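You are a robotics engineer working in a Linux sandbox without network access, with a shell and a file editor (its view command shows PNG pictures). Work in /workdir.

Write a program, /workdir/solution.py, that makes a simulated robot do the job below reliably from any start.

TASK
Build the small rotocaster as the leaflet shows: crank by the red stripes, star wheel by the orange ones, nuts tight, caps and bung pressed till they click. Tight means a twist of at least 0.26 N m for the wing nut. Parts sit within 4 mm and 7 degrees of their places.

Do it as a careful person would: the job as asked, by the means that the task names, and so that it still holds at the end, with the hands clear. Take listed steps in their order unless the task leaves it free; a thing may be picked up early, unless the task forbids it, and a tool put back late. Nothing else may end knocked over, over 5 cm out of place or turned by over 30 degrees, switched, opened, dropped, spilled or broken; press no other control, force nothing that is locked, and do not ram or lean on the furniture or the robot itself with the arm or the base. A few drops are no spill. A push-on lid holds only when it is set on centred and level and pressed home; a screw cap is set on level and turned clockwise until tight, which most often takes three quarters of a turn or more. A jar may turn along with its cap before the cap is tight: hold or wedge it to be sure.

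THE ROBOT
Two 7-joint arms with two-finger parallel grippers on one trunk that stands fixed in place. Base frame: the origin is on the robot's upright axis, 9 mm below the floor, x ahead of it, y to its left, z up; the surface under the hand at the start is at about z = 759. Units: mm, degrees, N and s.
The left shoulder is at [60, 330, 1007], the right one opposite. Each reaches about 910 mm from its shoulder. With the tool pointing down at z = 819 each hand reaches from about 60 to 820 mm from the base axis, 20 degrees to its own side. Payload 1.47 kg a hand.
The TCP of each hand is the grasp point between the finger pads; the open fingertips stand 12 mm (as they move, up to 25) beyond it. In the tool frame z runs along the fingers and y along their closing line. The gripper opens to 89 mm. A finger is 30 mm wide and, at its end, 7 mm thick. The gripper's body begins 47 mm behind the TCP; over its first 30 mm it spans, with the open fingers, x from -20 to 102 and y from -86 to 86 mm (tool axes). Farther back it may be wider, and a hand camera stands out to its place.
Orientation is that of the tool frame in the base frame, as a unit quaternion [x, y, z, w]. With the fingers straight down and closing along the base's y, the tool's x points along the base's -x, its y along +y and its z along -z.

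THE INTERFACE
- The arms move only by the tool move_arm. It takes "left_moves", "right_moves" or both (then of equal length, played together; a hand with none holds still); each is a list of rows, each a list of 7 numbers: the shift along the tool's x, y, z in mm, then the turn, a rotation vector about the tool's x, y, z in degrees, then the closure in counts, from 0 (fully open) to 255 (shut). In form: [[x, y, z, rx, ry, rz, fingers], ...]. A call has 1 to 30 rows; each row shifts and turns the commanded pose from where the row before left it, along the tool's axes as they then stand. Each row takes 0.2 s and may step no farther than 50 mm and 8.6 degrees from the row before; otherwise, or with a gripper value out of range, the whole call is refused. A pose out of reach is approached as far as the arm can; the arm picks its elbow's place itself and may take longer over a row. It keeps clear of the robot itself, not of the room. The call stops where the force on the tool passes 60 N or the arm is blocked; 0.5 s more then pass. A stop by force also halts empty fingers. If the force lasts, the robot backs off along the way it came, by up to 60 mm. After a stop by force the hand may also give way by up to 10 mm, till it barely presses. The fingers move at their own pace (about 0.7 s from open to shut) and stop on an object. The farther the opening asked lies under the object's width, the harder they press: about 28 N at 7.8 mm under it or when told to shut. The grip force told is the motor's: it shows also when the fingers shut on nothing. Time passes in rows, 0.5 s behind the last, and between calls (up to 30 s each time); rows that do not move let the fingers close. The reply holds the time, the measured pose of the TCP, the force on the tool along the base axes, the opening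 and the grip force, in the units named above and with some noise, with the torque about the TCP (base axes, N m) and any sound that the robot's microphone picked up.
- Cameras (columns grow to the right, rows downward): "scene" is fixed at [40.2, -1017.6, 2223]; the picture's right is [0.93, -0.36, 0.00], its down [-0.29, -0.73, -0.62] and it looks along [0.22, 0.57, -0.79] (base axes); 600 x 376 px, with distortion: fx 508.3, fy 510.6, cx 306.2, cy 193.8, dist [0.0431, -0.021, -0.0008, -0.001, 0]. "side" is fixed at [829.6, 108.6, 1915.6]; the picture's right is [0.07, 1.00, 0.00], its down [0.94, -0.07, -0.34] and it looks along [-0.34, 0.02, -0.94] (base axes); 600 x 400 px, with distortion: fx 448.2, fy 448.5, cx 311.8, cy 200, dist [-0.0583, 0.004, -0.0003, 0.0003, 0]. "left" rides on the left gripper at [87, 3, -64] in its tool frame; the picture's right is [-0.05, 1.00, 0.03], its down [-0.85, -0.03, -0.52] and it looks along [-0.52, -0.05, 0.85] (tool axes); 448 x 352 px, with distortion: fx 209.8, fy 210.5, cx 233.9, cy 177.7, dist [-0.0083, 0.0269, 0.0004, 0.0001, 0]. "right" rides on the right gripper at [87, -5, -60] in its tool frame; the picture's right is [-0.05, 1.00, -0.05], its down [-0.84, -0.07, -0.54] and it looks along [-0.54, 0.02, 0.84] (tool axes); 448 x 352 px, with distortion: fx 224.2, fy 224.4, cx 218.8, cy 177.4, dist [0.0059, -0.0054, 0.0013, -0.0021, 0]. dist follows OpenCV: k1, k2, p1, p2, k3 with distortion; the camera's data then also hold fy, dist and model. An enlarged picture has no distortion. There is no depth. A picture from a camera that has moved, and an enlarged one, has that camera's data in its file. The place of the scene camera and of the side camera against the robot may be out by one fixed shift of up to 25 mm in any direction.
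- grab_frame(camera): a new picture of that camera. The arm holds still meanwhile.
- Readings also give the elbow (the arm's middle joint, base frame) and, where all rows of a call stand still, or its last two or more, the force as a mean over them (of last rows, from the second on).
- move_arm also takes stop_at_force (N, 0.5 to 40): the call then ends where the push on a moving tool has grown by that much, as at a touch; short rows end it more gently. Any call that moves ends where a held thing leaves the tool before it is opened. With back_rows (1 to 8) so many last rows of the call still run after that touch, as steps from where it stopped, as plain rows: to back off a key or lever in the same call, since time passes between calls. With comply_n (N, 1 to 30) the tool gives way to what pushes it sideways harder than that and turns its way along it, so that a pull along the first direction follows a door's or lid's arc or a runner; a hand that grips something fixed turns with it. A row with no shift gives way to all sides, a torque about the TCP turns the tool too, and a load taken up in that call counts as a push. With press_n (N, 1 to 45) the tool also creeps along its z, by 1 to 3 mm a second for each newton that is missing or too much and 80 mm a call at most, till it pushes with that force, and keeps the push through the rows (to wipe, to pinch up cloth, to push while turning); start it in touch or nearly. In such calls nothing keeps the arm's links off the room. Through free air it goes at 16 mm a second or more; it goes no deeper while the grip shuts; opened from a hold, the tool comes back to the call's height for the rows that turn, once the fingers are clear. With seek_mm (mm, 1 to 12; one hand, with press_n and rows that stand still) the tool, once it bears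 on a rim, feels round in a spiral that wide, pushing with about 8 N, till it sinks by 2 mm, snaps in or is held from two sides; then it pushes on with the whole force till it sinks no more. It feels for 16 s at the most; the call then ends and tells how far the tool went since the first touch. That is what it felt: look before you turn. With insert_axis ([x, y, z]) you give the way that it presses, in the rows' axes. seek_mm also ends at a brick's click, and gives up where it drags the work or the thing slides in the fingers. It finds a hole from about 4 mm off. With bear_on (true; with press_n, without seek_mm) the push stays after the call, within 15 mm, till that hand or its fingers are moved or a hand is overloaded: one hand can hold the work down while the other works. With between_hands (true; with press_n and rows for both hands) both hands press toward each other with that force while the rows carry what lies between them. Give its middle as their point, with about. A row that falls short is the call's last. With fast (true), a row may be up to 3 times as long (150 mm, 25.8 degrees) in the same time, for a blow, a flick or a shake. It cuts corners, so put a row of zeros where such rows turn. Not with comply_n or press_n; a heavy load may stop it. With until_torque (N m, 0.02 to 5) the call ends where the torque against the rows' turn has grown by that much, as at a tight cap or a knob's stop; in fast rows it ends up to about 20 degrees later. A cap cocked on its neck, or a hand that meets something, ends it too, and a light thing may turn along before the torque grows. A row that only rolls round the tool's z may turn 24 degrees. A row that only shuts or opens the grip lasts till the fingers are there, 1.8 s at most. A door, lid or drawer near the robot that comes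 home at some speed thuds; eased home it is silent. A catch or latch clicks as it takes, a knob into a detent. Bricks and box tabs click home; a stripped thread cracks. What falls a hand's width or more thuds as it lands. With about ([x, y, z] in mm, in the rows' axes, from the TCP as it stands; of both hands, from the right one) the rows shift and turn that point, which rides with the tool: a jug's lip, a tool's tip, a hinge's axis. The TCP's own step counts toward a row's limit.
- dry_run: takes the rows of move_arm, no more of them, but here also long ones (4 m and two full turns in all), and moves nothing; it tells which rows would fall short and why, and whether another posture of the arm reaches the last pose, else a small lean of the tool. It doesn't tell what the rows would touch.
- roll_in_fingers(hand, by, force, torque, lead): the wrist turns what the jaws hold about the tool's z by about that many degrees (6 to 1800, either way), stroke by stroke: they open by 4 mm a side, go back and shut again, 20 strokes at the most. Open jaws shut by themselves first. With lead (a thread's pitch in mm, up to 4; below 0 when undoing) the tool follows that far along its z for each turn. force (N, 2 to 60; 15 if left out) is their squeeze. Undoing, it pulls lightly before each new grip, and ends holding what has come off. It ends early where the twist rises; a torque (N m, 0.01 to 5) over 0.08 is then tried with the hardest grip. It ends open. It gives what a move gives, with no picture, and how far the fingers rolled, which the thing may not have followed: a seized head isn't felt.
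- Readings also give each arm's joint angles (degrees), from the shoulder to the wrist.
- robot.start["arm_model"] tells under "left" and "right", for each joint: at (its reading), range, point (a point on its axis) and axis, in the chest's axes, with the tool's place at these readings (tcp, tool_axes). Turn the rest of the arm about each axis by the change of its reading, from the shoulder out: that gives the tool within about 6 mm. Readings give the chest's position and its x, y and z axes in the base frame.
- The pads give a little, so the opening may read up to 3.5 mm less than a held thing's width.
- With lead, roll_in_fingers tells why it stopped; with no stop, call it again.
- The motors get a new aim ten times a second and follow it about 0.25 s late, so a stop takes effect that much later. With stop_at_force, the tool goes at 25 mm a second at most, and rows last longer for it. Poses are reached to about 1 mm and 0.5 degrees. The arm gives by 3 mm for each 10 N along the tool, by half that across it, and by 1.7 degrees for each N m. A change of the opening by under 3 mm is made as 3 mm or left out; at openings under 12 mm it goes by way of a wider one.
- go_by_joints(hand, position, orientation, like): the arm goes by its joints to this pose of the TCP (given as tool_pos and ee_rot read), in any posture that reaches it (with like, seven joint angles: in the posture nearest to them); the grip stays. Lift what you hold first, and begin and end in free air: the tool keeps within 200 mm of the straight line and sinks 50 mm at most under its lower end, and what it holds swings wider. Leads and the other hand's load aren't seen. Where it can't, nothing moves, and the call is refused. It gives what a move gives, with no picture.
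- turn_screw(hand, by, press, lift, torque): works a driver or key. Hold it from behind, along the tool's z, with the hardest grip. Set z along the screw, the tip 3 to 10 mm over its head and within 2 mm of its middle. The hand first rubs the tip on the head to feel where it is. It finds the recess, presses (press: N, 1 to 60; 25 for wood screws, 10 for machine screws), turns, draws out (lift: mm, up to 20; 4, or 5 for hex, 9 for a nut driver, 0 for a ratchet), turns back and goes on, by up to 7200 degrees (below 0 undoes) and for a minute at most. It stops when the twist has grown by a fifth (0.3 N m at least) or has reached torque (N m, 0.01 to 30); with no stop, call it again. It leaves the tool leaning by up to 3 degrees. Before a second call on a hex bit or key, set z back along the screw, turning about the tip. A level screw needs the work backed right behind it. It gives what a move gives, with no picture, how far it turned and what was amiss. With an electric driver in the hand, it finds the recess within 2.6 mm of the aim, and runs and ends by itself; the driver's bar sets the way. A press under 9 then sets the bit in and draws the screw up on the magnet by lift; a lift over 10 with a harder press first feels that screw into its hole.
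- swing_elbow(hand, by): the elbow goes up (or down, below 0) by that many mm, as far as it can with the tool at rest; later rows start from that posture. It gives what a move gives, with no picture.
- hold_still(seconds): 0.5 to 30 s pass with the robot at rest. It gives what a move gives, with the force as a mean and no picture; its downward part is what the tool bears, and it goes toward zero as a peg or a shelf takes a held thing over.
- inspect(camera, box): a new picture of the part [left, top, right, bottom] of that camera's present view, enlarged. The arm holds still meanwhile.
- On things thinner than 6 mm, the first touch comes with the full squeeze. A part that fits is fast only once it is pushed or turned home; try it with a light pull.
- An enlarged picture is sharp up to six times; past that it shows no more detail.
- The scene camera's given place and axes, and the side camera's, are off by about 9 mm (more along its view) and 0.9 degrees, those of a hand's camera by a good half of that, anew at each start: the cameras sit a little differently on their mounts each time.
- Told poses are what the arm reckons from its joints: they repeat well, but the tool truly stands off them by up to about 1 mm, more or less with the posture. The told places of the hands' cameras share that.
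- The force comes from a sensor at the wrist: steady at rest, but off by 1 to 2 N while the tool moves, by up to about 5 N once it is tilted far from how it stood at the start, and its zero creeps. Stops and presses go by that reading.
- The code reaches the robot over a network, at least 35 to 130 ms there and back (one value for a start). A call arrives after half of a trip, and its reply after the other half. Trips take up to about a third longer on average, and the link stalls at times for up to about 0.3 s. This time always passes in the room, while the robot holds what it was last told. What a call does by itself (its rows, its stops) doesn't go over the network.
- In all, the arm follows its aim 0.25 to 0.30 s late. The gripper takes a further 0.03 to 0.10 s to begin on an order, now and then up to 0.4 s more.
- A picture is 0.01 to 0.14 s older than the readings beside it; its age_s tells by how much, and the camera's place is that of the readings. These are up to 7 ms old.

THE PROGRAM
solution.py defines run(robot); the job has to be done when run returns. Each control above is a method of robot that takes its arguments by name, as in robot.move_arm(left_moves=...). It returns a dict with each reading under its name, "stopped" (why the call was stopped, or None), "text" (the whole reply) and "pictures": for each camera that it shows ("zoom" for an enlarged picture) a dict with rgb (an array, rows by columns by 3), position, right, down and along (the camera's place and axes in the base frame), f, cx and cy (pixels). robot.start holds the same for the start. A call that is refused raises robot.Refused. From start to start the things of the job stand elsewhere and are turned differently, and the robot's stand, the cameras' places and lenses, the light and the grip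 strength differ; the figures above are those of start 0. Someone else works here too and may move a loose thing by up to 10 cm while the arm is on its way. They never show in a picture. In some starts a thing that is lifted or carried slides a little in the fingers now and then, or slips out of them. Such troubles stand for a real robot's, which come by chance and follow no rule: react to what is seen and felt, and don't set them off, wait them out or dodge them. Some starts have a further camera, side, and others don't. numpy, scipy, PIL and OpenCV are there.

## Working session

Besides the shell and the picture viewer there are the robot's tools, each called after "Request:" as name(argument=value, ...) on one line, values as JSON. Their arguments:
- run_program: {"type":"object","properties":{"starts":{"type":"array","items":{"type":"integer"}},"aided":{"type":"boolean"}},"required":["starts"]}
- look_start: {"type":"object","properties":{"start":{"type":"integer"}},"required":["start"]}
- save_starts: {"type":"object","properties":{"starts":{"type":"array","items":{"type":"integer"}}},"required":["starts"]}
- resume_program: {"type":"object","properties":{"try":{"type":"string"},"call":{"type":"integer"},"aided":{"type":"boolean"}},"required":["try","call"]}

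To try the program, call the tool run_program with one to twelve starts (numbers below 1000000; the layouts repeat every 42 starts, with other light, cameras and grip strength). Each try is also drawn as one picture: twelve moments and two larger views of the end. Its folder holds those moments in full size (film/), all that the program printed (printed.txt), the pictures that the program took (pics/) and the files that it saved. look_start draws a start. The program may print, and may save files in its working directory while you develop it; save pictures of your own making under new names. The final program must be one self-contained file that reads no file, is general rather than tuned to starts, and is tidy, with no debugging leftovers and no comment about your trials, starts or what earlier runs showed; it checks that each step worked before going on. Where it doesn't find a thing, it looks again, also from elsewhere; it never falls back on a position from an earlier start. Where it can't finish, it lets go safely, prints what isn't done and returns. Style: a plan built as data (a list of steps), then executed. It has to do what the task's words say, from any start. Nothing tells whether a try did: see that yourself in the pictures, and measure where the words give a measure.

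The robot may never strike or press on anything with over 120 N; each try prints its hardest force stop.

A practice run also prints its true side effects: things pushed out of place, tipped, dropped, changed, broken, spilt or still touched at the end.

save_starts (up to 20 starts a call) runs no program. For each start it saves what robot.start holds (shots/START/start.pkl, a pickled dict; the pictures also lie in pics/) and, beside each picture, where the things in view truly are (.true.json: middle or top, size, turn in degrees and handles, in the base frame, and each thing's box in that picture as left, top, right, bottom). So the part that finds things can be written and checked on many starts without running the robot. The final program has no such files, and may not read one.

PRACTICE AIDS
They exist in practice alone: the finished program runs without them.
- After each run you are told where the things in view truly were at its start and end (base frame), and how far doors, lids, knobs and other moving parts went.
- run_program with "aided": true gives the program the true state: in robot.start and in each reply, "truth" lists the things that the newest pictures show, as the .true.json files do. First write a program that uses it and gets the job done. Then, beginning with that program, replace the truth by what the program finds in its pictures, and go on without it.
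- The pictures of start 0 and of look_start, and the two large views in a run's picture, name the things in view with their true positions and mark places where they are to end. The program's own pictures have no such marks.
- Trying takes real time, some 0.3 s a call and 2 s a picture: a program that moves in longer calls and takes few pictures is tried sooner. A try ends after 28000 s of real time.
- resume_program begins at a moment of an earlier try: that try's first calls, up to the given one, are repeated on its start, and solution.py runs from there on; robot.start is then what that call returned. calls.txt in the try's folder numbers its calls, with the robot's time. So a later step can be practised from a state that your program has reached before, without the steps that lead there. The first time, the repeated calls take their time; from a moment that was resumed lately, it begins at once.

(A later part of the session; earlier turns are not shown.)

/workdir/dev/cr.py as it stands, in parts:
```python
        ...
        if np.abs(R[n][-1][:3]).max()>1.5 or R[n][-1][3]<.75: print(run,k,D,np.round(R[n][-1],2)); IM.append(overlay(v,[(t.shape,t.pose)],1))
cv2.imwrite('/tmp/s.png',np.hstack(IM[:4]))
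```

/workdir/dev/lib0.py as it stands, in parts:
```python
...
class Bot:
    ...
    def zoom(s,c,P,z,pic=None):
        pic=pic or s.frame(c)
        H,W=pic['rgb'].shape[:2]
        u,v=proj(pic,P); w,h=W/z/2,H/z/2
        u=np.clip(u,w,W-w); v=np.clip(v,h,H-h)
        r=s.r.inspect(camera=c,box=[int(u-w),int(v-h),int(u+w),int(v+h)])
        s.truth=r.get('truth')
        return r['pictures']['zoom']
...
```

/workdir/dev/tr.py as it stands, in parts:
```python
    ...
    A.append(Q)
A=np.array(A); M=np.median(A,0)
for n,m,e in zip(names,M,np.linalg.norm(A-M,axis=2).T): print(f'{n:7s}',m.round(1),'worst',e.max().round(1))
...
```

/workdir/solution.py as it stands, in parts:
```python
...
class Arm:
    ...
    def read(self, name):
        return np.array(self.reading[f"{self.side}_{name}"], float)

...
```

Request:
run_program(starts=[524,525,526,527,528,529,530,531,532,533])

```text
start 524: the program ran to its end; ended at 1997 s after 1250 calls; force stops 1, the hardest at 60 N; side effects: none; picture: runs/059_start524/film.png
truly, at the start (base frame, mm): caster base board middle [499.0, 202.0, 776.0], turned 175.0 degrees; upright middle [712.0, -147.0, 837.0], turned -170.0 degrees; frame rest middle [300.0, 662.0, 816.0], turned -73.0 degrees; upright middle [723.0, -209.0, 837.0], turned -170.0 degrees; frame rest middle [537.0, 379.0, 816.0], turned 20.0 degrees; striker peg middle [578.0, -208.0, 778.0], turned -106.0 degrees; outer frame middle [633.0, 641.0, 768.0], turned 124.0 degrees; inner frame middle [329.0, 458.0, 790.0], turned 26.0 degrees; star wheel middle [628.0, -260.0, 761.0], turned 25.0 degrees; crank middle [452.0, -21.0, 763.0], turned 1.0 degrees; lower mould half middle [481.0, -480.0, 768.0], turned -16.0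 degrees; upper mould half middle [597.0, -459.0, 765.0], turned -127.0 degrees; clamp batten middle [323.0, -344.0, 759.0], turned 128.0 degrees; blue bearing cap middle [644.0, -319.0, 761.0], turned -80.0 degrees; blue bearing cap middle [533.0, -274.0, 761.0], turned 121.0 degrees; black bearing cap middle [553.0, -154.0, 761.0], turned -139.0 degrees
truly, at the end (base frame, mm): caster base board middle [499.0, 202.0, 776.0], turned 175.0 degrees; upright middle [636.0, 191.0, 838.0], turned -95.0 degrees; frame rest middle [494.0, 130.0, 826.0], turned -5.0 degrees; upright middle [362.0, 213.0, 838.0], turned -95.0 degrees; frame rest middle [505.0, 273.0, 826.0], turned -5.0 degrees; striker peg middle [475.0, 203.0, 786.0], turned -2.0 degrees; outer frame middle [489.0, 202.0, 903.0], turned 175.0 degrees; inner frame middle [501.0, 211.0, 925.0], turned 175.0 degrees; star wheel middle [509.0, 304.0, 907.0], turned 176.0 degrees; crank middle [324.0, 243.0, 905.0], turned 175.0 degrees; lower mould half middle [500.0, 201.0, 909.0], turned -5.0 degrees; upper mould half middle [500.0, 200.0, 929.0], turned -5.0 degrees; clamp batten middle [501.0, 200.0, 946.0], turned -5.0 degrees; blue bearing cap middle [636.0, 191.0, 915.0], turned 85.0 degrees; blue bearing cap middle [362.0, 213.0, 915.0], turned 85.0 degrees; black bearing cap middle [494.0, 119.0, 915.0], turned 176.0 degrees
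star wheel: the fingers missed the star wheel
second wing nut: the wing nut has slipped out of the fingers
The rotocaster is built.

start 525: the program ran to its end; ended at 1726 s after 1105 calls; force stops 1, the hardest at 60 N; side effects: none; picture: runs/059_start525/film.png
truly, at the start (base frame, mm): caster base board middle [569.0, -5.0, 773.0], turned 158.0 degrees; upright middle [746.0, -395.0, 830.0], turned 147.0 degrees; frame rest middle [547.0, 429.0, 811.0], turned 91.0 degrees; upright middle [713.0, -445.0, 830.0], turned -32.0 degrees; frame rest middle [475.0, 551.0, 811.0], turned -39.0 degrees; striker peg middle [526.0, -426.0, 775.0], turned 171.0 degrees; outer frame middle [774.0, 440.0, 765.0], turned -117.0 degrees; inner frame middle [540.0, 295.0, 786.0], turned 86.0 degrees; star wheel middle [679.0, -496.0, 791.0], turned 57.0 degrees; crank middle [299.0, -84.0, 760.0], turned -13.0 degrees; lower mould half middle [282.0, -313.0, 765.0], turned -172.0 degrees; upper mould half middle [374.0, -584.0, 762.0], turned 72.0 degrees; clamp batten middle [337.0, -445.0, 756.0], turned -172.0 degrees; black bearing cap middle [704.0, -245.0, 758.0], turned 49.0 degrees; black bearing cap middle [420.0, -336.0, 758.0], turned -11.0 degrees; blue bearing cap middle [565.0, -254.0, 758.0], turned 137.0 degrees
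truly, at the end (base frame, mm): caster base board middle [569.0, -5.0, 773.0], turned 158.0 degrees; upright middle [691.0, -54.0, 832.0], turned -112.0 degrees; frame rest middle [545.0, -68.0, 820.0], turned -22.0 degrees; upright middle [448.0, 44.0, 831.0], turned 68.0 degrees; frame rest middle [596.0, 59.0, 820.0], turned -22.0 degrees; outer frame middle [561.0, -1.0, 894.0], turned 158.0 degrees; inner frame middle [575.0, 5.0, 914.0], turned 158.0 degrees; star wheel middle [608.0, 88.0, 897.0], turned 158.0 degrees; crank middle [422.0, 83.0, 896.0], turned 158.0 degrees; lower mould half middle [571.0, -4.0, 899.0], turned -22.0 degrees; upper mould half middle [571.0, -5.0, 919.0], turned 158.0 degrees; clamp batten middle [571.0, -3.0, 935.0], turned -22.0 degrees; black bearing cap middle [691.0, -54.0, 905.0], turned -113.0 degrees; black bearing cap middle [448.0, 44.0, 905.0], turned 68.0 degrees; blue bearing cap middle [541.0, -78.0, 905.0], turned 158.0 degrees; blue bearing cap middle [600.0, 67.0, 906.0], turned -22.0 degrees
The rotocaster is built.

start 526: the program ran to its end; ended at 1881 s after 1139 calls; force stops 0; side effects: none; picture: runs/059_start526/film.png
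truly, at the start (base frame, mm): caster base board middle [496.0, 111.0, 780.0], turned 10.0 degrees; upright middle [604.0, -276.0, 838.0], turned -179.0 degrees; frame rest middle [314.0, 568.0, 818.0], turned -9.0 degrees; upright middle [604.0, -336.0, 838.0], turned -179.0 degrees; frame rest middle [752.0, 366.0, 818.0], turned -41.0 degrees; striker peg middle [730.0, -382.0, 782.0], turned 120.0 degrees; outer frame middle [715.0, 558.0, 773.0], turned 22.0 degrees; inner frame middle [485.0, 344.0, 793.0], turned -87.0 degrees; star wheel middle [605.0, -397.0, 798.0], turned 91.0 degrees; crank middle [384.0, -425.0, 768.0], turned 73.0 degrees; lower mould half middle [271.0, -243.0, 772.0], turned 126.0 degrees; upper mould half middle [387.0, -540.0, 770.0], turned -3.0 degrees; clamp batten middle [284.0, -444.0, 764.0], turned -117.0 degrees; black bearing cap middle [419.0, -338.0, 766.0], turned 74.0 degrees; black bearing cap middle [459.0, -454.0, 766.0], turned -74.0 degrees; blue bearing cap middle [427.0, -84.0, 766.0], turned 78.0 degrees
truly, at the end (base frame, mm): caster base board middle [496.0, 111.0, 780.0], turned 10.0 degrees; upright middle [367.0, 88.0, 839.0], turned -80.0 degrees; frame rest middle [508.0, 44.0, 827.0], turned -170.0 degrees; upright middle [625.0, 134.0, 839.0], turned 100.0 degrees; frame rest middle [485.0, 179.0, 827.0], turned -170.0 degrees; striker peg middle [518.0, 115.0, 789.0], turned 136.0 degrees; outer frame middle [507.0, 113.0, 901.0], turned 10.0 degrees; inner frame middle [499.0, 102.0, 922.0], turned 10.0 degrees; star wheel middle [514.0, 14.0, 905.0], turned -170.0 degrees; crank middle [670.0, 115.0, 903.0], turned 10.0 degrees; lower mould half middle [496.0, 112.0, 906.0], turned 10.0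 degrees; upper mould half middle [496.0, 112.0, 926.0], turned 10.0 degrees; clamp batten middle [496.0, 112.0, 942.0], turned -170.0 degrees; black bearing cap middle [625.0, 134.0, 912.0], turned 100.0 degrees; black bearing cap middle [367.0, 88.0, 912.0], turned 100.0 degrees; blue bearing cap middle [511.0, 34.0, 912.0], turned -171.0 degrees
first wing nut: the wing nut has slipped out of the fingers
The rotocaster is built.

start 527: the program ran to its end; ended at 1958 s after 1219 calls; force stops 0; side effects: none; picture: runs/059_start527/film.png
truly, at the start (base frame, mm): caster base board middle [587.0, 88.0, 771.0], turned -158.0 degrees; upright middle [759.0, -239.0, 825.0], turned 178.0 degrees; frame rest middle [567.0, 513.0, 807.0], turned -115.0 degrees; upright middle [756.0, -297.0, 825.0], turned 178.0 degrees; frame rest middle [305.0, 618.0, 807.0], turned -87.0 degrees; striker peg middle [489.0, -354.0, 773.0], turned 47.0 degrees; outer frame middle [820.0, 476.0, 763.0], turned 58.0 degrees; inner frame middle [386.0, 356.0, 783.0], turned -91.0 degrees; star wheel middle [838.0, -357.0, 771.0], turned -96.0 degrees; crank middle [720.0, -513.0, 759.0], turned -131.0 degrees; lower mould half middle [535.0, -135.0, 763.0], turned 89.0 degrees; upper mould half middle [519.0, -523.0, 761.0], turned -106.0 degrees; clamp batten middle [397.0, -412.0, 755.0], turned 167.0 degrees; black bearing cap middle [591.0, -345.0, 757.0], turned -77.0 degrees; black bearing cap middle [344.0, -267.0, 757.0], turned 171.0 degrees; blue bearing cap middle [489.0, -281.0, 757.0], turned -69.0 degrees
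truly, at the end (base frame, mm): caster base board middle [587.0, 88.0, 771.0], turned -158.0 degrees; upright middle [702.0, 135.0, 826.0], turned 112.0 degrees; frame rest middle [564.0, 148.0, 815.0], turned 22.0 degrees; upright middle [472.0, 42.0, 826.0], turned -68.0 degrees; frame rest middle [612.0, 28.0, 815.0], turned 22.0 degrees; striker peg middle [568.0, 81.0, 779.0], turned -47.0 degrees; outer frame middle [579.0, 85.0, 885.0], turned -158.0 degrees; inner frame middle [584.0, 98.0, 905.0], turned -158.0 degrees; star wheel middle [553.0, 176.0, 889.0], turned -158.0 degrees; crank middle [428.0, 51.0, 887.0], turned -158.0 degrees; lower mould half middle [588.0, 89.0, 890.0], turned -158.0 degrees; upper mould half middle [588.0, 89.0, 909.0], turned 22.0 degrees; clamp batten middle [589.0, 89.0, 924.0], turned -159.0 degrees; black bearing cap middle [702.0, 135.0, 896.0], turned -68.0 degrees; black bearing cap middle [472.0, 42.0, 896.0], turned 113.0 degrees; blue bearing cap middle [616.0, 20.0, 896.0], turned -158.0 degrees
star wheel: the inner frame isn't where it was
The rotocaster is built.

start 528: the program ran to its end; ended at 2324 s after 1391 calls; force stops 1, the hardest at 65 N; side effects: none; picture: runs/059_start528/film.png
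truly, at the start (base frame, mm): caster base board middle [455.0, 124.0, 777.0], turned -172.0 degrees; upright middle [713.0, -138.0, 832.0], turned -176.0 degrees; frame rest middle [297.0, 594.0, 813.0], turned -156.0 degrees; upright middle [716.0, -195.0, 832.0], turned -176.0 degrees; frame rest middle [497.0, 636.0, 813.0], turned 117.0 degrees; striker peg middle [669.0, -537.0, 779.0], turned 66.0 degrees; outer frame middle [670.0, 486.0, 770.0], turned 69.0 degrees; inner frame middle [409.0, 417.0, 790.0], turned -128.0 degrees; star wheel middle [810.0, -318.0, 777.0], turned 25.0 degrees; crank middle [302.0, -52.0, 766.0], turned 157.0 degrees; lower mould half middle [492.0, -425.0, 770.0], turned -68.0 degrees; upper mould half middle [439.0, -544.0, 767.0], turned -62.0 degrees; clamp batten middle [429.0, -114.0, 762.0], turned -81.0 degrees; blue bearing cap middle [546.0, -220.0, 764.0], turned -100.0 degrees; blue bearing cap middle [415.0, -286.0, 764.0], turned -30.0 degrees; black bearing cap middle [513.0, -284.0, 764.0], turned 128.0 degrees
truly, at the end (base frame, mm): caster base board middle [455.0, 124.0, 777.0], turned -172.0 degrees; upright middle [333.0, 107.0, 833.0], turned -82.0 degrees; frame rest middle [465.0, 61.0, 822.0], turned -172.0 degrees; upright middle [578.0, 142.0, 833.0], turned -82.0 degrees; frame rest middle [446.0, 189.0, 822.0], turned -172.0 degrees; striker peg middle [435.0, 121.0, 786.0], turned -97.0 degrees; outer frame middle [447.0, 123.0, 892.0], turned -172.0 degrees; inner frame middle [455.0, 135.0, 911.0], turned -172.0 degrees; star wheel middle [443.0, 218.0, 895.0], turned -172.0 degrees; crank middle [293.0, 127.0, 893.0], turned -172.0 degrees; lower mould half middle [457.0, 126.0, 897.0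], turned 8.0 degrees; upper mould half middle [457.0, 126.0, 915.0], turned 8.0 degrees; clamp batten middle [457.0, 126.0, 930.0], turned 8.0 degrees; blue bearing cap middle [333.0, 107.0, 902.0], turned 99.0 degrees; blue bearing cap middle [578.0, 142.0, 902.0], turned -81.0 degrees; black bearing cap middle [446.0, 198.0, 902.0], turned 8.0 degrees
outer frame: the outer frame isn't where it was
plain-side upright's cap: the blue cap has shifted too far in the fingers
plain-side upright's cap: the blue cap isn't where it was
plain-side upright's cap: the blue cap has shifted too far in the fingers
plain-side upright's cap: the blue cap has shifted too far in the fingers
plain-side upright's cap: the blue cap isn't where it was
The rotocaster is built.

start 529: the program ran to its end; ended at 2028 s after 1268 calls; force stops 1, the hardest at 60 N; side effects: none; picture: runs/059_start529/film.png
truly, at the start (base frame, mm): caster base board middle [522.0, 11.0, 780.0], turned 88.0 degrees; upright middle [714.0, -223.0, 838.0], turned -176.0 degrees; frame rest middle [579.0, 487.0, 818.0], turned -52.0 degrees; upright middle [718.0, -283.0, 838.0], turned -176.0 degrees; frame rest middle [606.0, 331.0, 818.0], turned 102.0 degrees; striker peg middle [245.0, -409.0, 782.0], turned 120.0 degrees; outer frame middle [753.0, 407.0, 773.0], turned 98.0 degrees; inner frame middle [410.0, 377.0, 793.0], turned -177.0 degrees; star wheel middle [824.0, -398.0, 766.0], turned 100.0 degrees; crank middle [308.0, -35.0, 768.0], turned 143.0 degrees; lower mould half middle [291.0, -289.0, 772.0], turned 103.0 degrees; upper mould half middle [401.0, -383.0, 770.0], turned -44.0 degrees; clamp batten middle [439.0, -238.0, 764.0], turned -102.0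 degrees; black bearing cap middle [484.0, -324.0, 766.0], turned -47.0 degrees; black bearing cap middle [350.0, -155.0, 766.0], turned 95.0 degrees; blue bearing cap middle [557.0, -345.0, 769.0], turned -59.0 degrees
truly, at the end (base frame, mm): caster base board middle [522.0, 12.0, 780.0], turned 88.0 degrees; upright middle [517.0, -119.0, 839.0], turned 178.0 degrees; frame rest middle [591.0, 9.0, 827.0], turned -92.0 degrees; upright middle [527.0, 143.0, 839.0], turned 178.0 degrees; frame rest middle [454.0, 15.0, 827.0], turned 88.0 degrees; striker peg middle [523.0, 34.0, 789.0], turned -178.0 degrees; outer frame middle [523.0, 24.0, 901.0], turned 88.0 degrees; inner frame middle [533.0, 13.0, 922.0], turned 88.0 degrees; star wheel middle [623.0, 10.0, 905.0], turned 88.0 degrees; crank middle [556.0, 183.0, 903.0], turned 88.0 degrees; lower mould half middle [523.0, 13.0, 907.0], turned 88.0 degrees; upper mould half middle [523.0, 13.0, 926.0], turned -93.0 degrees; clamp batten middle [522.0, 13.0, 943.0], turned -93.0 degrees; black bearing cap middle [517.0, -119.0, 913.0], turned 178.0 degrees; black bearing cap middle [527.0, 143.0, 913.0], turned -2.0 degrees; blue bearing cap middle [601.0, 10.0, 913.0], turned -93.0 degrees
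outer frame: the outer frame has slipped out of the fingers
star wheel: the fingers missed the star wheel
The rotocaster is built.

start 530: the program ran to its end; ended at 2260 s after 1356 calls; force stops 0; side effects: none; picture: runs/059_start530/film.png
truly, at the start (base frame, mm): caster base board middle [567.0, 100.0, 762.0], turned -86.0 degrees; upright middle [777.0, -172.0, 819.0], turned 170.0 degrees; frame rest middle [373.0, 565.0, 799.0], turned 17.0 degrees; upright middle [767.0, -230.0, 819.0], turned 170.0 degrees; frame rest middle [408.0, 702.0, 799.0], turned -139.0 degrees; striker peg middle [597.0, -260.0, 764.0], turned 8.0 degrees; outer frame middle [721.0, 601.0, 755.0], turned 89.0 degrees; inner frame middle [502.0, 396.0, 775.0], turned 3.0 degrees; star wheel middle [686.0, -287.0, 762.0], turned -8.0 degrees; crank middle [622.0, -94.0, 750.0], turned 59.0 degrees; lower mould half middle [354.0, 100.0, 754.0], turned 60.0 degrees; upper mould half middle [454.0, -402.0, 752.0], turned -73.0 degrees; clamp batten middle [356.0, -273.0, 746.0], turned 114.0 degrees; blue bearing cap middle [648.0, -236.0, 748.0], turned -66.0 degrees; blue bearing cap middle [498.0, -158.0, 748.0], turned -166.0 degrees; black bearing cap middle [564.0, -273.0, 748.0], turned 118.0 degrees
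truly, at the end (base frame, mm): caster base board middle [567.0, 100.0, 762.0], turned -86.0 degrees; upright middle [558.0, 228.0, 820.0], turned -176.0 degrees; frame rest middle [635.0, 105.0, 808.0], turned 94.0 degrees; upright middle [576.0, -28.0, 820.0], turned -176.0 degrees; frame rest middle [500.0, 96.0, 808.0], turned -86.0 degrees; striker peg middle [569.0, 79.0, 771.0], turned -70.0 degrees; outer frame middle [568.0, 91.0, 881.0], turned -86.0 degrees; inner frame middle [555.0, 101.0, 901.0], turned -86.0 degrees; star wheel middle [468.0, 94.0, 884.0], turned -86.0 degrees; crank middle [553.0, -68.0, 883.0], turned -86.0 degrees; lower mould half middle [565.0, 101.0, 886.0], turned -86.0 degrees; upper mould half middle [565.0, 101.0, 905.0], turned 94.0 degrees; clamp batten middle [566.0, 102.0, 921.0], turned -87.0 degrees; blue bearing cap middle [576.0, -28.0, 892.0], turned -176.0 degrees; blue bearing cap middle [558.0, 228.0, 892.0], turned 5.0 degrees; black bearing cap middle [490.0, 96.0, 892.0], turned 93.0 degrees
inner frame: the inner frame has slipped out of the fingers
upper mould: the upper mould has slipped out of the fingers
upper mould: the upper mould has slipped out of the fingers
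bung: the bung didn't click
The rotocaster is built.

start 531: the program ran to its end; ended at 2008 s after 1181 calls; force stops 0; side effects: none; picture: runs/059_start531/film.png
truly, at the start (base frame, mm): caster base board middle [561.0, -33.0, 779.0], turned 74.0 degrees; upright middle [686.0, -247.0, 838.0], turned 172.0 degrees; frame rest middle [537.0, 654.0, 818.0], turned 57.0 degrees; upright middle [677.0, -309.0, 838.0], turned 172.0 degrees; frame rest middle [297.0, 523.0, 818.0], turned 136.0 degrees; striker peg middle [360.0, -186.0, 781.0], turned 13.0 degrees; outer frame middle [616.0, 359.0, 771.0], turned 93.0 degrees; inner frame middle [414.0, 378.0, 792.0], turned -169.0 degrees; star wheel middle [591.0, -325.0, 779.0], turned 81.0 degrees; crank middle [367.0, -284.0, 766.0], turned 35.0 degrees; lower mould half middle [395.0, -434.0, 771.0], turned 153.0 degrees; upper mould half middle [294.0, -468.0, 768.0], turned 170.0 degrees; clamp batten middle [335.0, -35.0, 762.0], turned -109.0 degrees; blue bearing cap middle [462.0, -226.0, 764.0], turned -161.0 degrees; blue bearing cap middle [554.0, -409.0, 764.0], turned 150.0 degrees; black bearing cap middle [566.0, -256.0, 764.0], turned 20.0 degrees
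truly, at the end (base frame, mm): caster base board middle [561.0, -32.0, 779.0], turned 74.0 degrees; upright middle [523.0, -162.0, 839.0], turned 164.0 degrees; frame rest middle [493.0, -13.0, 827.0], turned -106.0 degrees; upright middle [599.0, 97.0, 839.0], turned 164.0 degrees; frame rest middle [629.0, -52.0, 827.0], turned -106.0 degrees; striker peg middle [568.0, -10.0, 788.0], turned 91.0 degrees; outer frame middle [564.0, -21.0, 904.0], turned 74.0 degrees; inner frame middle [571.0, -34.0, 925.0], turned 74.0 degrees; star wheel middle [660.0, -60.0, 907.0], turned 74.0 degrees; crank middle [637.0, 131.0, 906.0], turned 74.0 degrees; lower mould half middle [561.0, -31.0, 909.0], turned 74.0 degrees; upper mould half middle [561.0, -31.0, 929.0], turned 74.0 degrees; clamp batten middle [561.0, -31.0, 946.0], turned 73.0 degrees; blue bearing cap middle [599.0, 97.0, 915.0], turned -16.0 degrees; blue bearing cap middle [523.0, -162.0, 915.0], turned 163.0 degrees; black bearing cap middle [484.0, -9.0, 915.0], turned 73.0 degrees
plain-side rest: the rest has slipped out of the fingers
outer frame: the outer frame isn't where it was
first wing nut: the wing nut isn't where it was
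The rotocaster is built.

start 532: the program ran to its end; ended at 1865 s after 1181 calls; force stops 0; side effects: none; picture: runs/059_start532/film.png
truly, at the start (base frame, mm): caster base board middle [458.0, 5.0, 781.0], turned -169.0 degrees; upright middle [714.0, -277.0, 841.0], turned -174.0 degrees; frame rest middle [321.0, 418.0, 820.0], turned 22.0 degrees; upright middle [721.0, -339.0, 841.0], turned -174.0 degrees; frame rest middle [439.0, 454.0, 820.0], turned -80.0 degrees; striker peg middle [327.0, -557.0, 783.0], turned 38.0 degrees; outer frame middle [696.0, 428.0, 773.0], turned -171.0 degrees; inner frame middle [354.0, 232.0, 794.0], turned -108.0 degrees; star wheel middle [798.0, -396.0, 781.0], turned 81.0 degrees; crank middle [512.0, -225.0, 768.0], turned 154.0 degrees; lower mould half middle [513.0, -381.0, 772.0], turned -41.0 degrees; upper mould half middle [541.0, -493.0, 770.0], turned 83.0 degrees; clamp batten middle [374.0, -447.0, 764.0], turned -176.0 degrees; blue bearing cap middle [608.0, -465.0, 766.0], turned -62.0 degrees; blue bearing cap middle [594.0, -319.0, 766.0], turned -73.0 degrees; black bearing cap middle [635.0, -294.0, 766.0], turned 115.0 degrees
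truly, at the end (base frame, mm): caster base board middle [458.0, 5.0, 781.0], turned -169.0 degrees; upright middle [591.0, 31.0, 842.0], turned -79.0 degrees; frame rest middle [472.0, -64.0, 829.0], turned -169.0 degrees; upright middle [325.0, -21.0, 842.0], turned -79.0 degrees; frame rest middle [445.0, 76.0, 829.0], turned 11.0 degrees; striker peg middle [435.0, 1.0, 790.0], turned -140.0 degrees; outer frame middle [448.0, 4.0, 906.0], turned -169.0 degrees; inner frame middle [456.0, 17.0, 927.0], turned -169.0 degrees; star wheel middle [439.0, 107.0, 910.0], turned -169.0 degrees; crank middle [279.0, -1.0, 908.0], turned -169.0 degrees; lower mould half middle [459.0, 6.0, 912.0], turned 11.0 degrees; upper mould half middle [459.0, 6.0, 932.0], turned -170.0 degrees; clamp batten middle [458.0, 6.0, 948.0], turned -170.0 degrees; blue bearing cap middle [325.0, -21.0, 918.0], turned 102.0 degrees; blue bearing cap middle [591.0, 31.0, 918.0], turned 100.0 degrees; black bearing cap middle [474.0, -74.0, 918.0], turned -169.0 degrees
plain-side upright's cap: the blue cap isn't where it was
The rotocaster is built.

start 533: the program ran to its end; ended at 1787 s after 1135 calls; force stops 0; side effects: none; picture: runs/059_start533/film.png
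truly, at the start (base frame, mm): caster base board middle [566.0, 21.0, 770.0], turned -10.0 degrees; upright middle [693.0, -258.0, 830.0], turned 165.0 degrees; frame rest middle [357.0, 543.0, 809.0], turned -169.0 degrees; upright middle [677.0, -318.0, 830.0], turned 165.0 degrees; frame rest middle [484.0, 508.0, 809.0], turned 52.0 degrees; striker peg middle [561.0, -442.0, 772.0], turned 12.0 degrees; outer frame middle [789.0, 450.0, 762.0], turned -163.0 degrees; inner frame middle [450.0, 341.0, 784.0], turned -177.0 degrees; star wheel middle [759.0, -398.0, 770.0], turned -172.0 degrees; crank middle [488.0, -235.0, 757.0], turned 55.0 degrees; lower mould half middle [423.0, -374.0, 762.0], turned -110.0 degrees; upper mould half middle [392.0, -521.0, 759.0], turned 42.0 degrees; clamp batten middle [332.0, 92.0, 753.0], turned -77.0 degrees; black bearing cap middle [563.0, -208.0, 755.0], turned -104.0 degrees; black bearing cap middle [541.0, -357.0, 755.0], turned -86.0 degrees; blue bearing cap middle [576.0, -333.0, 755.0], turned -86.0 degrees
truly, at the end (base frame, mm): caster base board middle [566.0, 21.0, 770.0], turned -10.0 degrees; upright middle [433.0, 45.0, 831.0], turned -100.0 degrees; frame rest middle [579.0, 91.0, 819.0], turned -10.0 degrees; upright middle [699.0, -3.0, 831.0], turned -100.0 degrees; frame rest middle [554.0, -48.0, 819.0], turned -10.0 degrees; striker peg middle [588.0, 17.0, 779.0], turned -25.0 degrees; outer frame middle [578.0, 19.0, 895.0], turned -10.0 degrees; inner frame middle [565.0, 10.0, 916.0], turned -10.0 degrees; star wheel middle [549.0, -80.0, 898.0], turned 169.0 degrees; crank middle [736.0, -38.0, 897.0], turned -10.0 degrees; lower mould half middle [567.0, 21.0, 900.0], turned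 170.0 degrees; upper mould half middle [568.0, 21.0, 920.0], turned -10.0 degrees; clamp batten middle [568.0, 21.0, 937.0], turned 170.0 degrees; black bearing cap middle [433.0, 45.0, 906.0], turned 79.0 degrees; black bearing cap middle [699.0, -3.0, 906.0], turned 80.0 degrees; blue bearing cap middle [581.0, 100.0, 906.0], turned -10.0 degrees
plain-side rest: the rest has slipped out of the fingers
The rotocaster is built.
```

```bash
cd /workdir/dev; cat > ends3.py <<'E'
import sys,glob,cv2,numpy as np,os,json
run=sys.argv[1]; starts=sys.argv[2:]
def num(f): return int(os.path.basename(f).split('_')[0])
rows=[]
for s in starts:
    fs=sorted(glob.glob(f'/workdir/runs/{run}_start{s}/pics/*zoom.png'),key=num)
    H={f:cv2.cvtColor(cv2.resize(cv2.imread(f),(100,80)),cv2.COLOR_BGR2HSV) for f in fs}
    def busy(f):
        g=cv2.imread(f,0); return (cv2.Canny(cv2.normalize(g,None,0,255,cv2.NORM_MINMAX),120,240)[100:250,150:300]>0).mean()
    leaf=max(fs[:26],key=busy)
    def yellow(f):
        h=H[f][25:55,35:65]; return ((h[...,0]>18)&(h[...,0]<36)&(h[...,1]>170)&(h[...,2]>100)).mean()
    ys=[j for j in range(len(fs)-45,len(fs)) if yellow(fs[j])>0.15]; i=ys[0]
    ims=[]
    for f in [leaf,fs[i-5],fs[i-1],fs[ys[-1]],fs[ys[-1]+1],fs[-1]]:
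        im=cv2.imread(f)[::-1,::-1]; im=cv2.resize(im,(270,215),interpolation=cv2.INTER_AREA).copy()
        cv2.putText(im,f'{s} {num(f)}',(3,14),0,.5,(0,0,255),2); ims.append(im)
    rows.append(np.hstack(ims))
cv2.imwrite(f'/tmp/ends_{starts[0]}.png',np.vstack(rows))
E
python3 ends3.py 059 524 525 526 527 528; python3 ends3.py 059 529 530 531 532 533
```

```text
(no output)
```

View /tmp/ends_524.png

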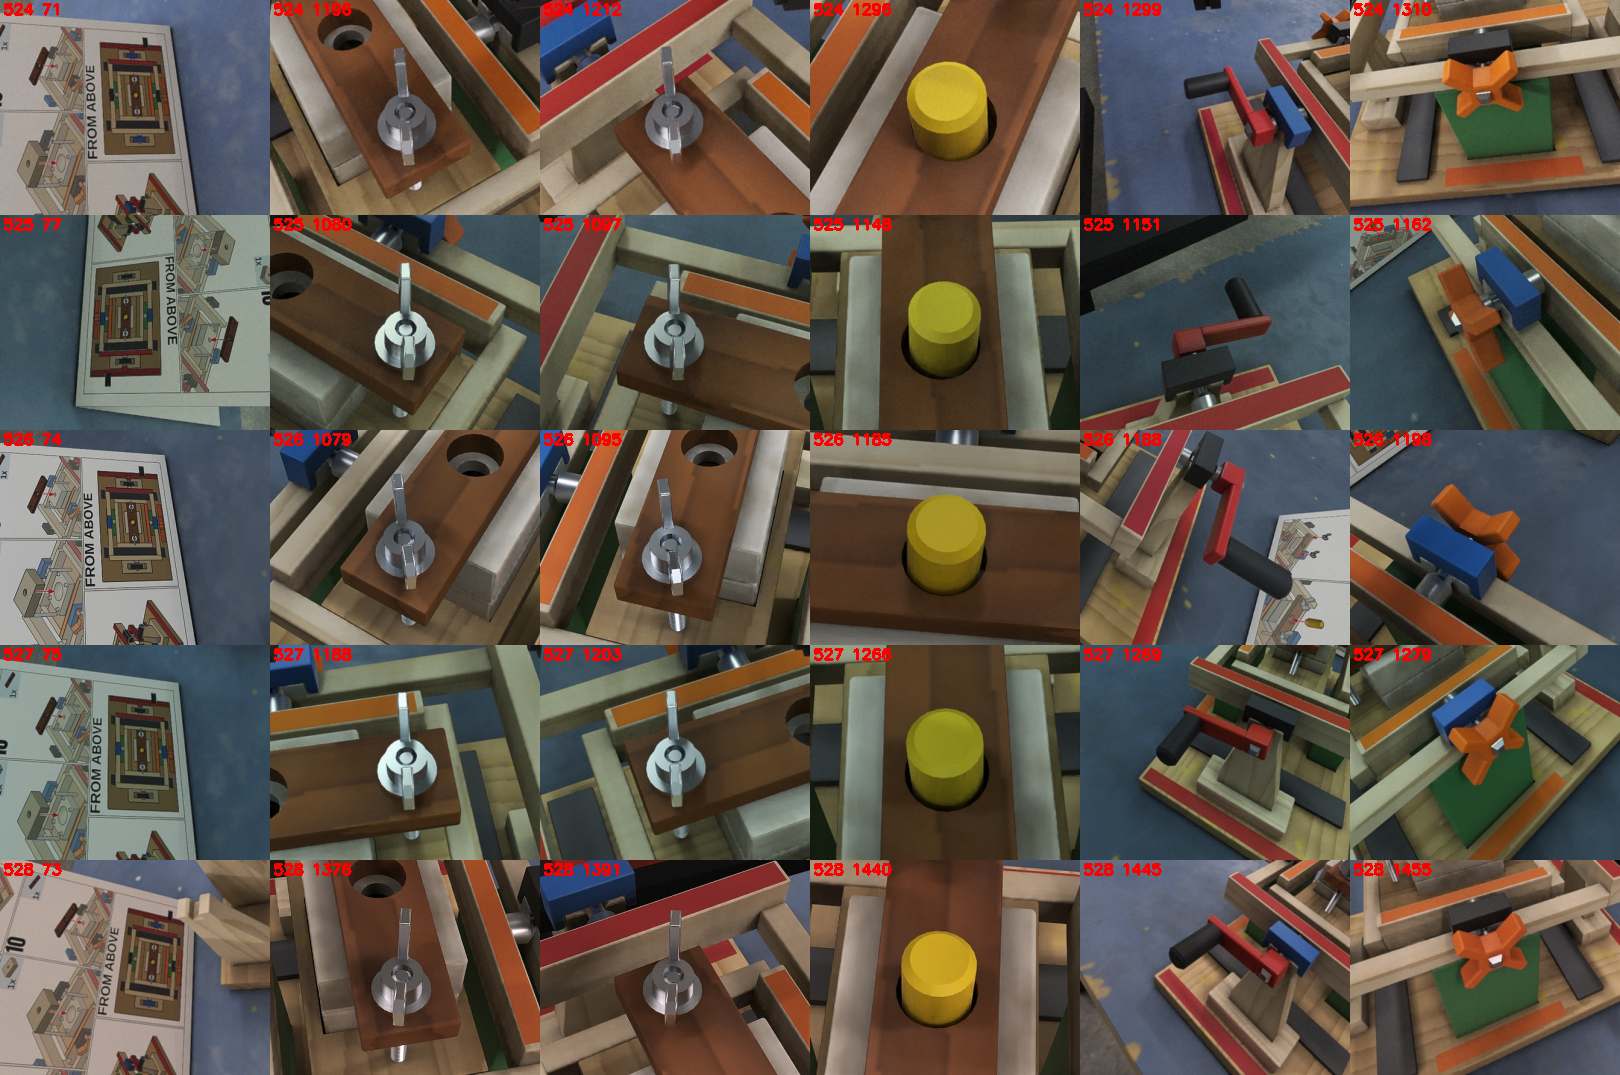

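View /tmp/ends_529.png

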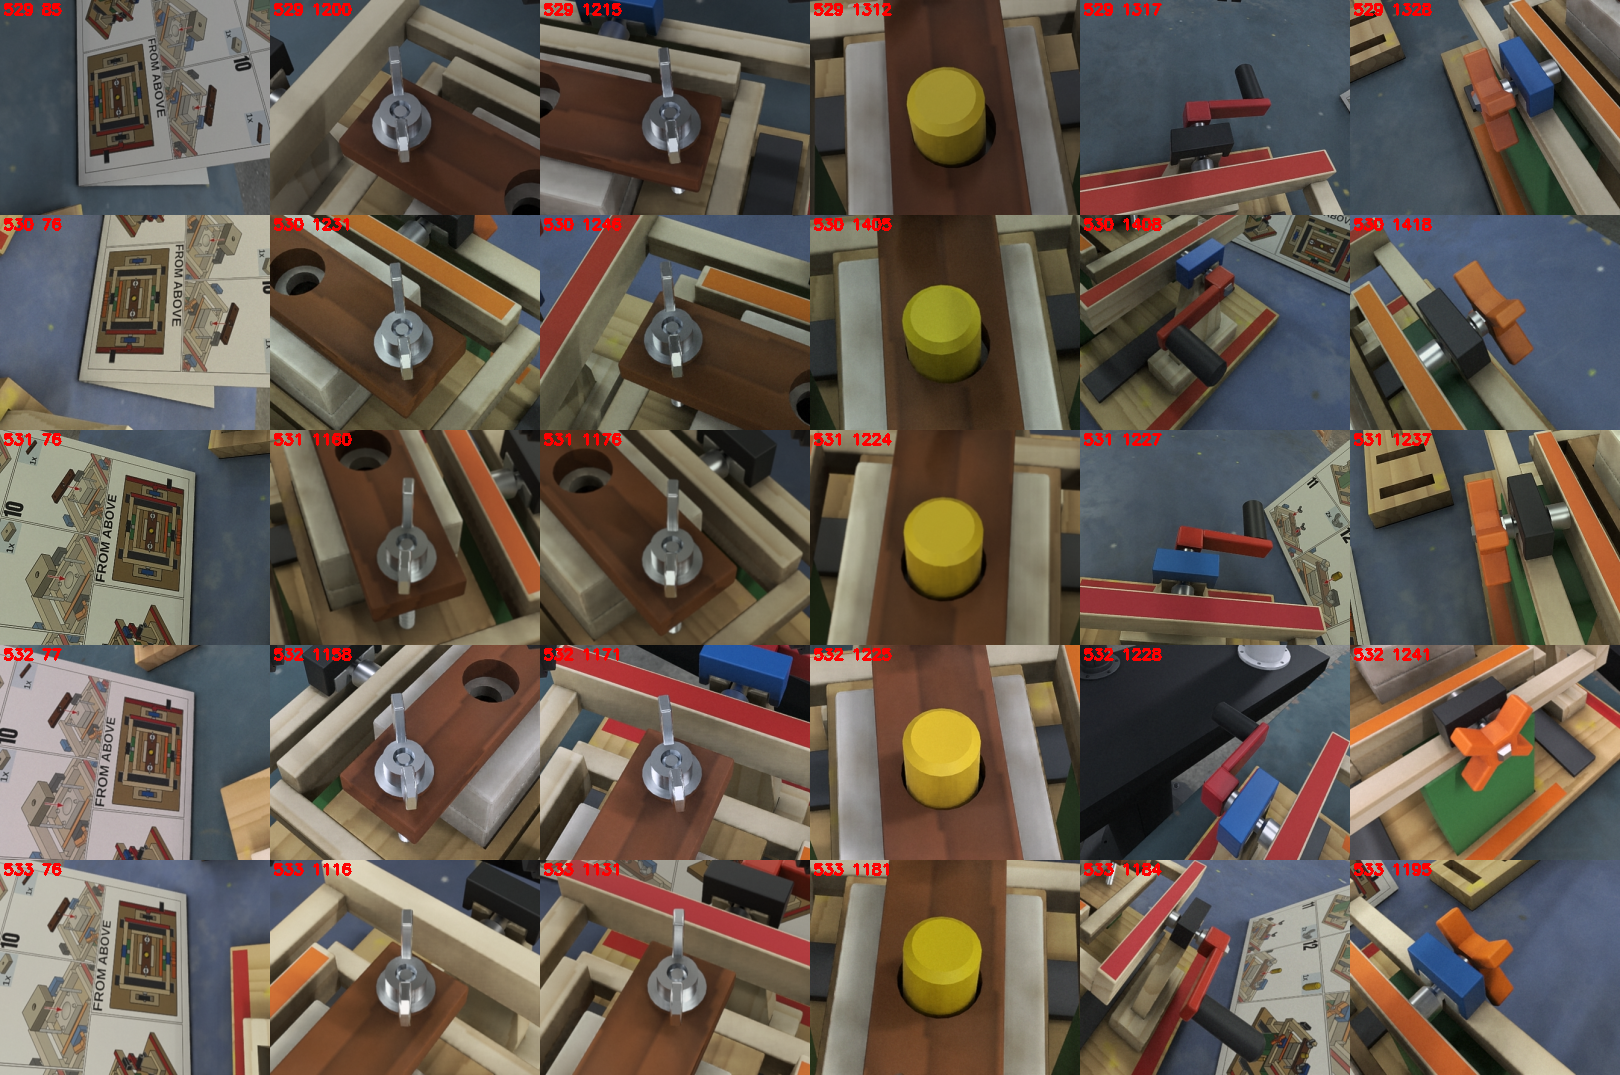

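```bash
cd /workdir; cmp solution.py runs/059_start524/solution.py && echo same file as run; grep -cE "open\(|pickle|imwrite|np\.load" solution.py; python3 - <<'E'
import re,glob,os,cv2,numpy as np
t=open('dev/tr.py').read()
R='''R={524:[(499,202,776,175),(636,191,838),(494,130,826),(362,213,838),(505,273,826),(475,203,786),(489,202,903),(501,211,925),(509,304,907),(324,243,905),(500,201,909),(500,200,929),(501,200,946),(636,191,915),(362,213,915),(494,119,915)],
525:[(569,-5,773,158),(691,-54,831.5),(545,-68,820),(448,44,831.5),(596,59,820),(np.nan,)*3,(561,-1,894),(575,5,914),(608,88,897),(422,83,896),(571,-4,899),(571,-5,919),(571,-3,935),(691,-54,905),(448,44,905),(541,-78,905)],
526:[(496,111,780,10),(367,88,839),(508,44,827),(625,134,839),(485,179,827),(518,115,789),(507,113,901),(499,102,922),(514,14,905),(670,115,903),(496,112,906),(496,112,926),(496,112,942),(625,134,912),(367,88,912),(511,34,912)],
527:[(587,88,771,-158),(702,135,826),(564,148,815),(472,42,826),(612,28,815),(568,81,779),(579,85,885),(584,98,905),(553,176,889),(428,51,887),(588,89,890),(588,89,909),(589,89,924),(702,135,896),(472,42,896),(616,20,896)],
528:[(455,124,777,-172),(333,107,833),(465,61,822),(578,142,833),(446,189,822),(435,121,786),(447,123,892),(455,135,911),(443,218,895),(293,127,893),(457,126,897),(457,126,915),(457,126,930),(333,107,902),(578,142,902),(446,198,902)],
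529:[(522,12,780,88),(517,-119,839),(591,9,827),(527,143,839),(454,15,827),(523,34,789),(523,24,901),(533,13,922),(623,10,905),(556,183,903),(523,13,907),(523,13,926),(522,13,943),(517,-119,913),(527,143,913),(601,10,913)],
530:[(567,100,762,-86),(558,228,820),(635,105,808),(576,-28,820),(500,96,808),(569,79,771),(568,91,881),(555,101,901),(468,94,884),(553,-68,883),(565,101,886),(565,101,905),(566,102,921),(576,-28,892),(558,228,892),(490,96,892)],
531:[(561,-32,779,74),(523,-162,839),(493,-13,827),(599,97,839),(629,-52,827),(568,-10,788),(564,-21,904),(571,-34,925),(660,-60,907),(637,131,906),(561,-31,909),(561,-31,929),(561,-31,946),(599,97,915),(523,-162,915),(484,-9,915)],
532:[(458,5,781,-169),(591,31,842),(472,-64,829),(325,-21,842),(445,76,829),(435,1,790),(448,4,906),(456,17,927),(439,107,910),(279,-1,908),(459,6,912),(459,6,932),(458,6,948),(325,-21,918),(591,31,918),(474,-74,918)],
533:[(566,21,770,-10),(433,45,831),(579,91,819),(699,-3,831),(554,-48,819),(588,17,779),(578,19,895),(565,10,916),(549,-80,898),(736,-38,897),(567,21,900),(568,21,920),(568,21,937),(433,45,906),(699,-3,906),(581,100,906)]}
'''
np.set_printoptions(suppress=True)
exec(R+t[t.index("names="):].replace('np.median','np.nanmedian').replace('e.max()','np.nanmax(e)'))
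fs=sorted(glob.glob('runs/059_start525/pics/*zoom.png'),key=lambda f:int(os.path.basename(f).split('_')[0]))
fs=[f for f in fs if 290<int(os.path.basename(f).split('_')[0])<400]
def o(f):
    h=cv2.cvtColor(cv2.imread(f),cv2.COLOR_BGR2HSV); return ((h[...,0]>50)&(h[...,0]<80)&(h[...,1]>110)).mean()
fs=[f for f in fs if o(f)>0.015][-8:]
ims=[cv2.putText(cv2.resize(cv2.imread(f)[::-1,::-1],(330,260)),os.path.basename(f)[:3],(3,16),0,.6,(0,0,255),2) for f in fs]
ims+=[0*ims[0]]*(8-len(ims)); cv2.imwrite('/tmp/s.png',np.vstack([np.hstack(ims[:4]),np.hstack(ims[4:])]))
E
```

```text
same file as run
0
board   [0. 0. 0.] worst 0.0
up      [130.1  -0.   58.6] worst 1.0
rest    [-0.6 67.8 46.7] worst 1.4
up      [130.1  -0.   58.6] worst 1.0
rest    [-0.3 68.2 46.7] worst 1.4
peg     [21.9 -0.   8.9] worst 1.4
outer   [  9.5  -0.1 120.2] worst 2.5
inner   [ -0.7 -10.9 140.8] worst 2.6
star    [ -0.9 -99.4 123.8] worst 2.9
crank   [169.5 -26.5 122.1] worst 2.0
lower   [ -1.1  -0.7 125.5] worst 2.2
upper   [ -1.1  -0.7 144.9] worst 3.2
batten  [ -0.6  -0.1 160.9] worst 2.6
cap     [130.1  -0.  131.3] worst 0.8
cap     [130.1  -0.  131.3] worst 0.8
fcap    [ -0.9  77.8 131.3] worst 2.2
moulds, batten off the board centre line [2.7 2.8 1.  2.3 3.  1.4 2.3 1.  1.4 1.9]
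```

View /tmp/s.png

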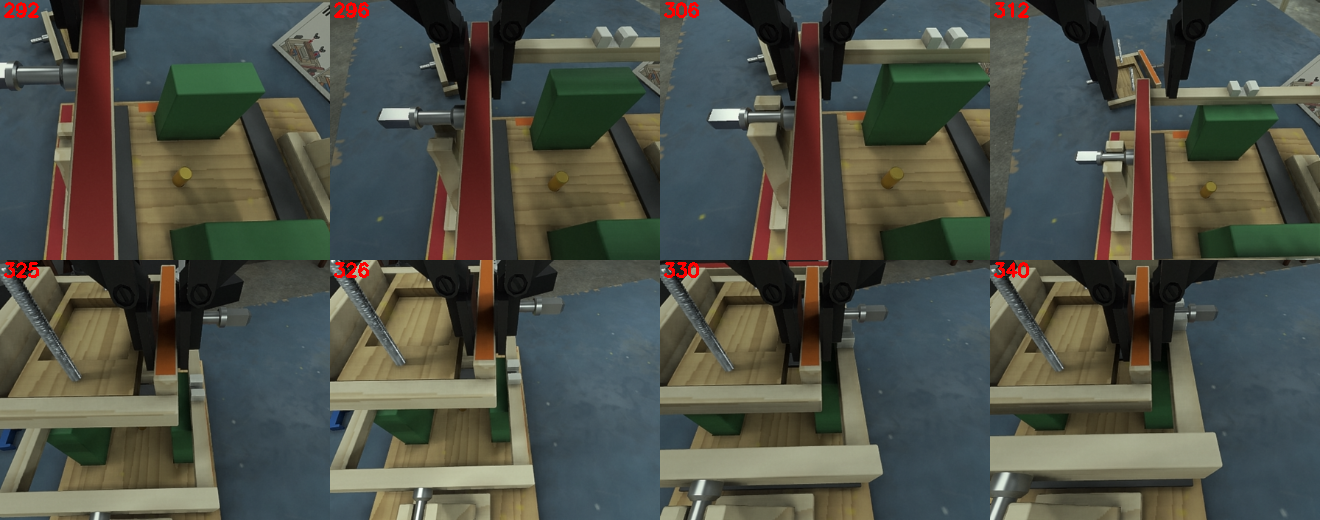

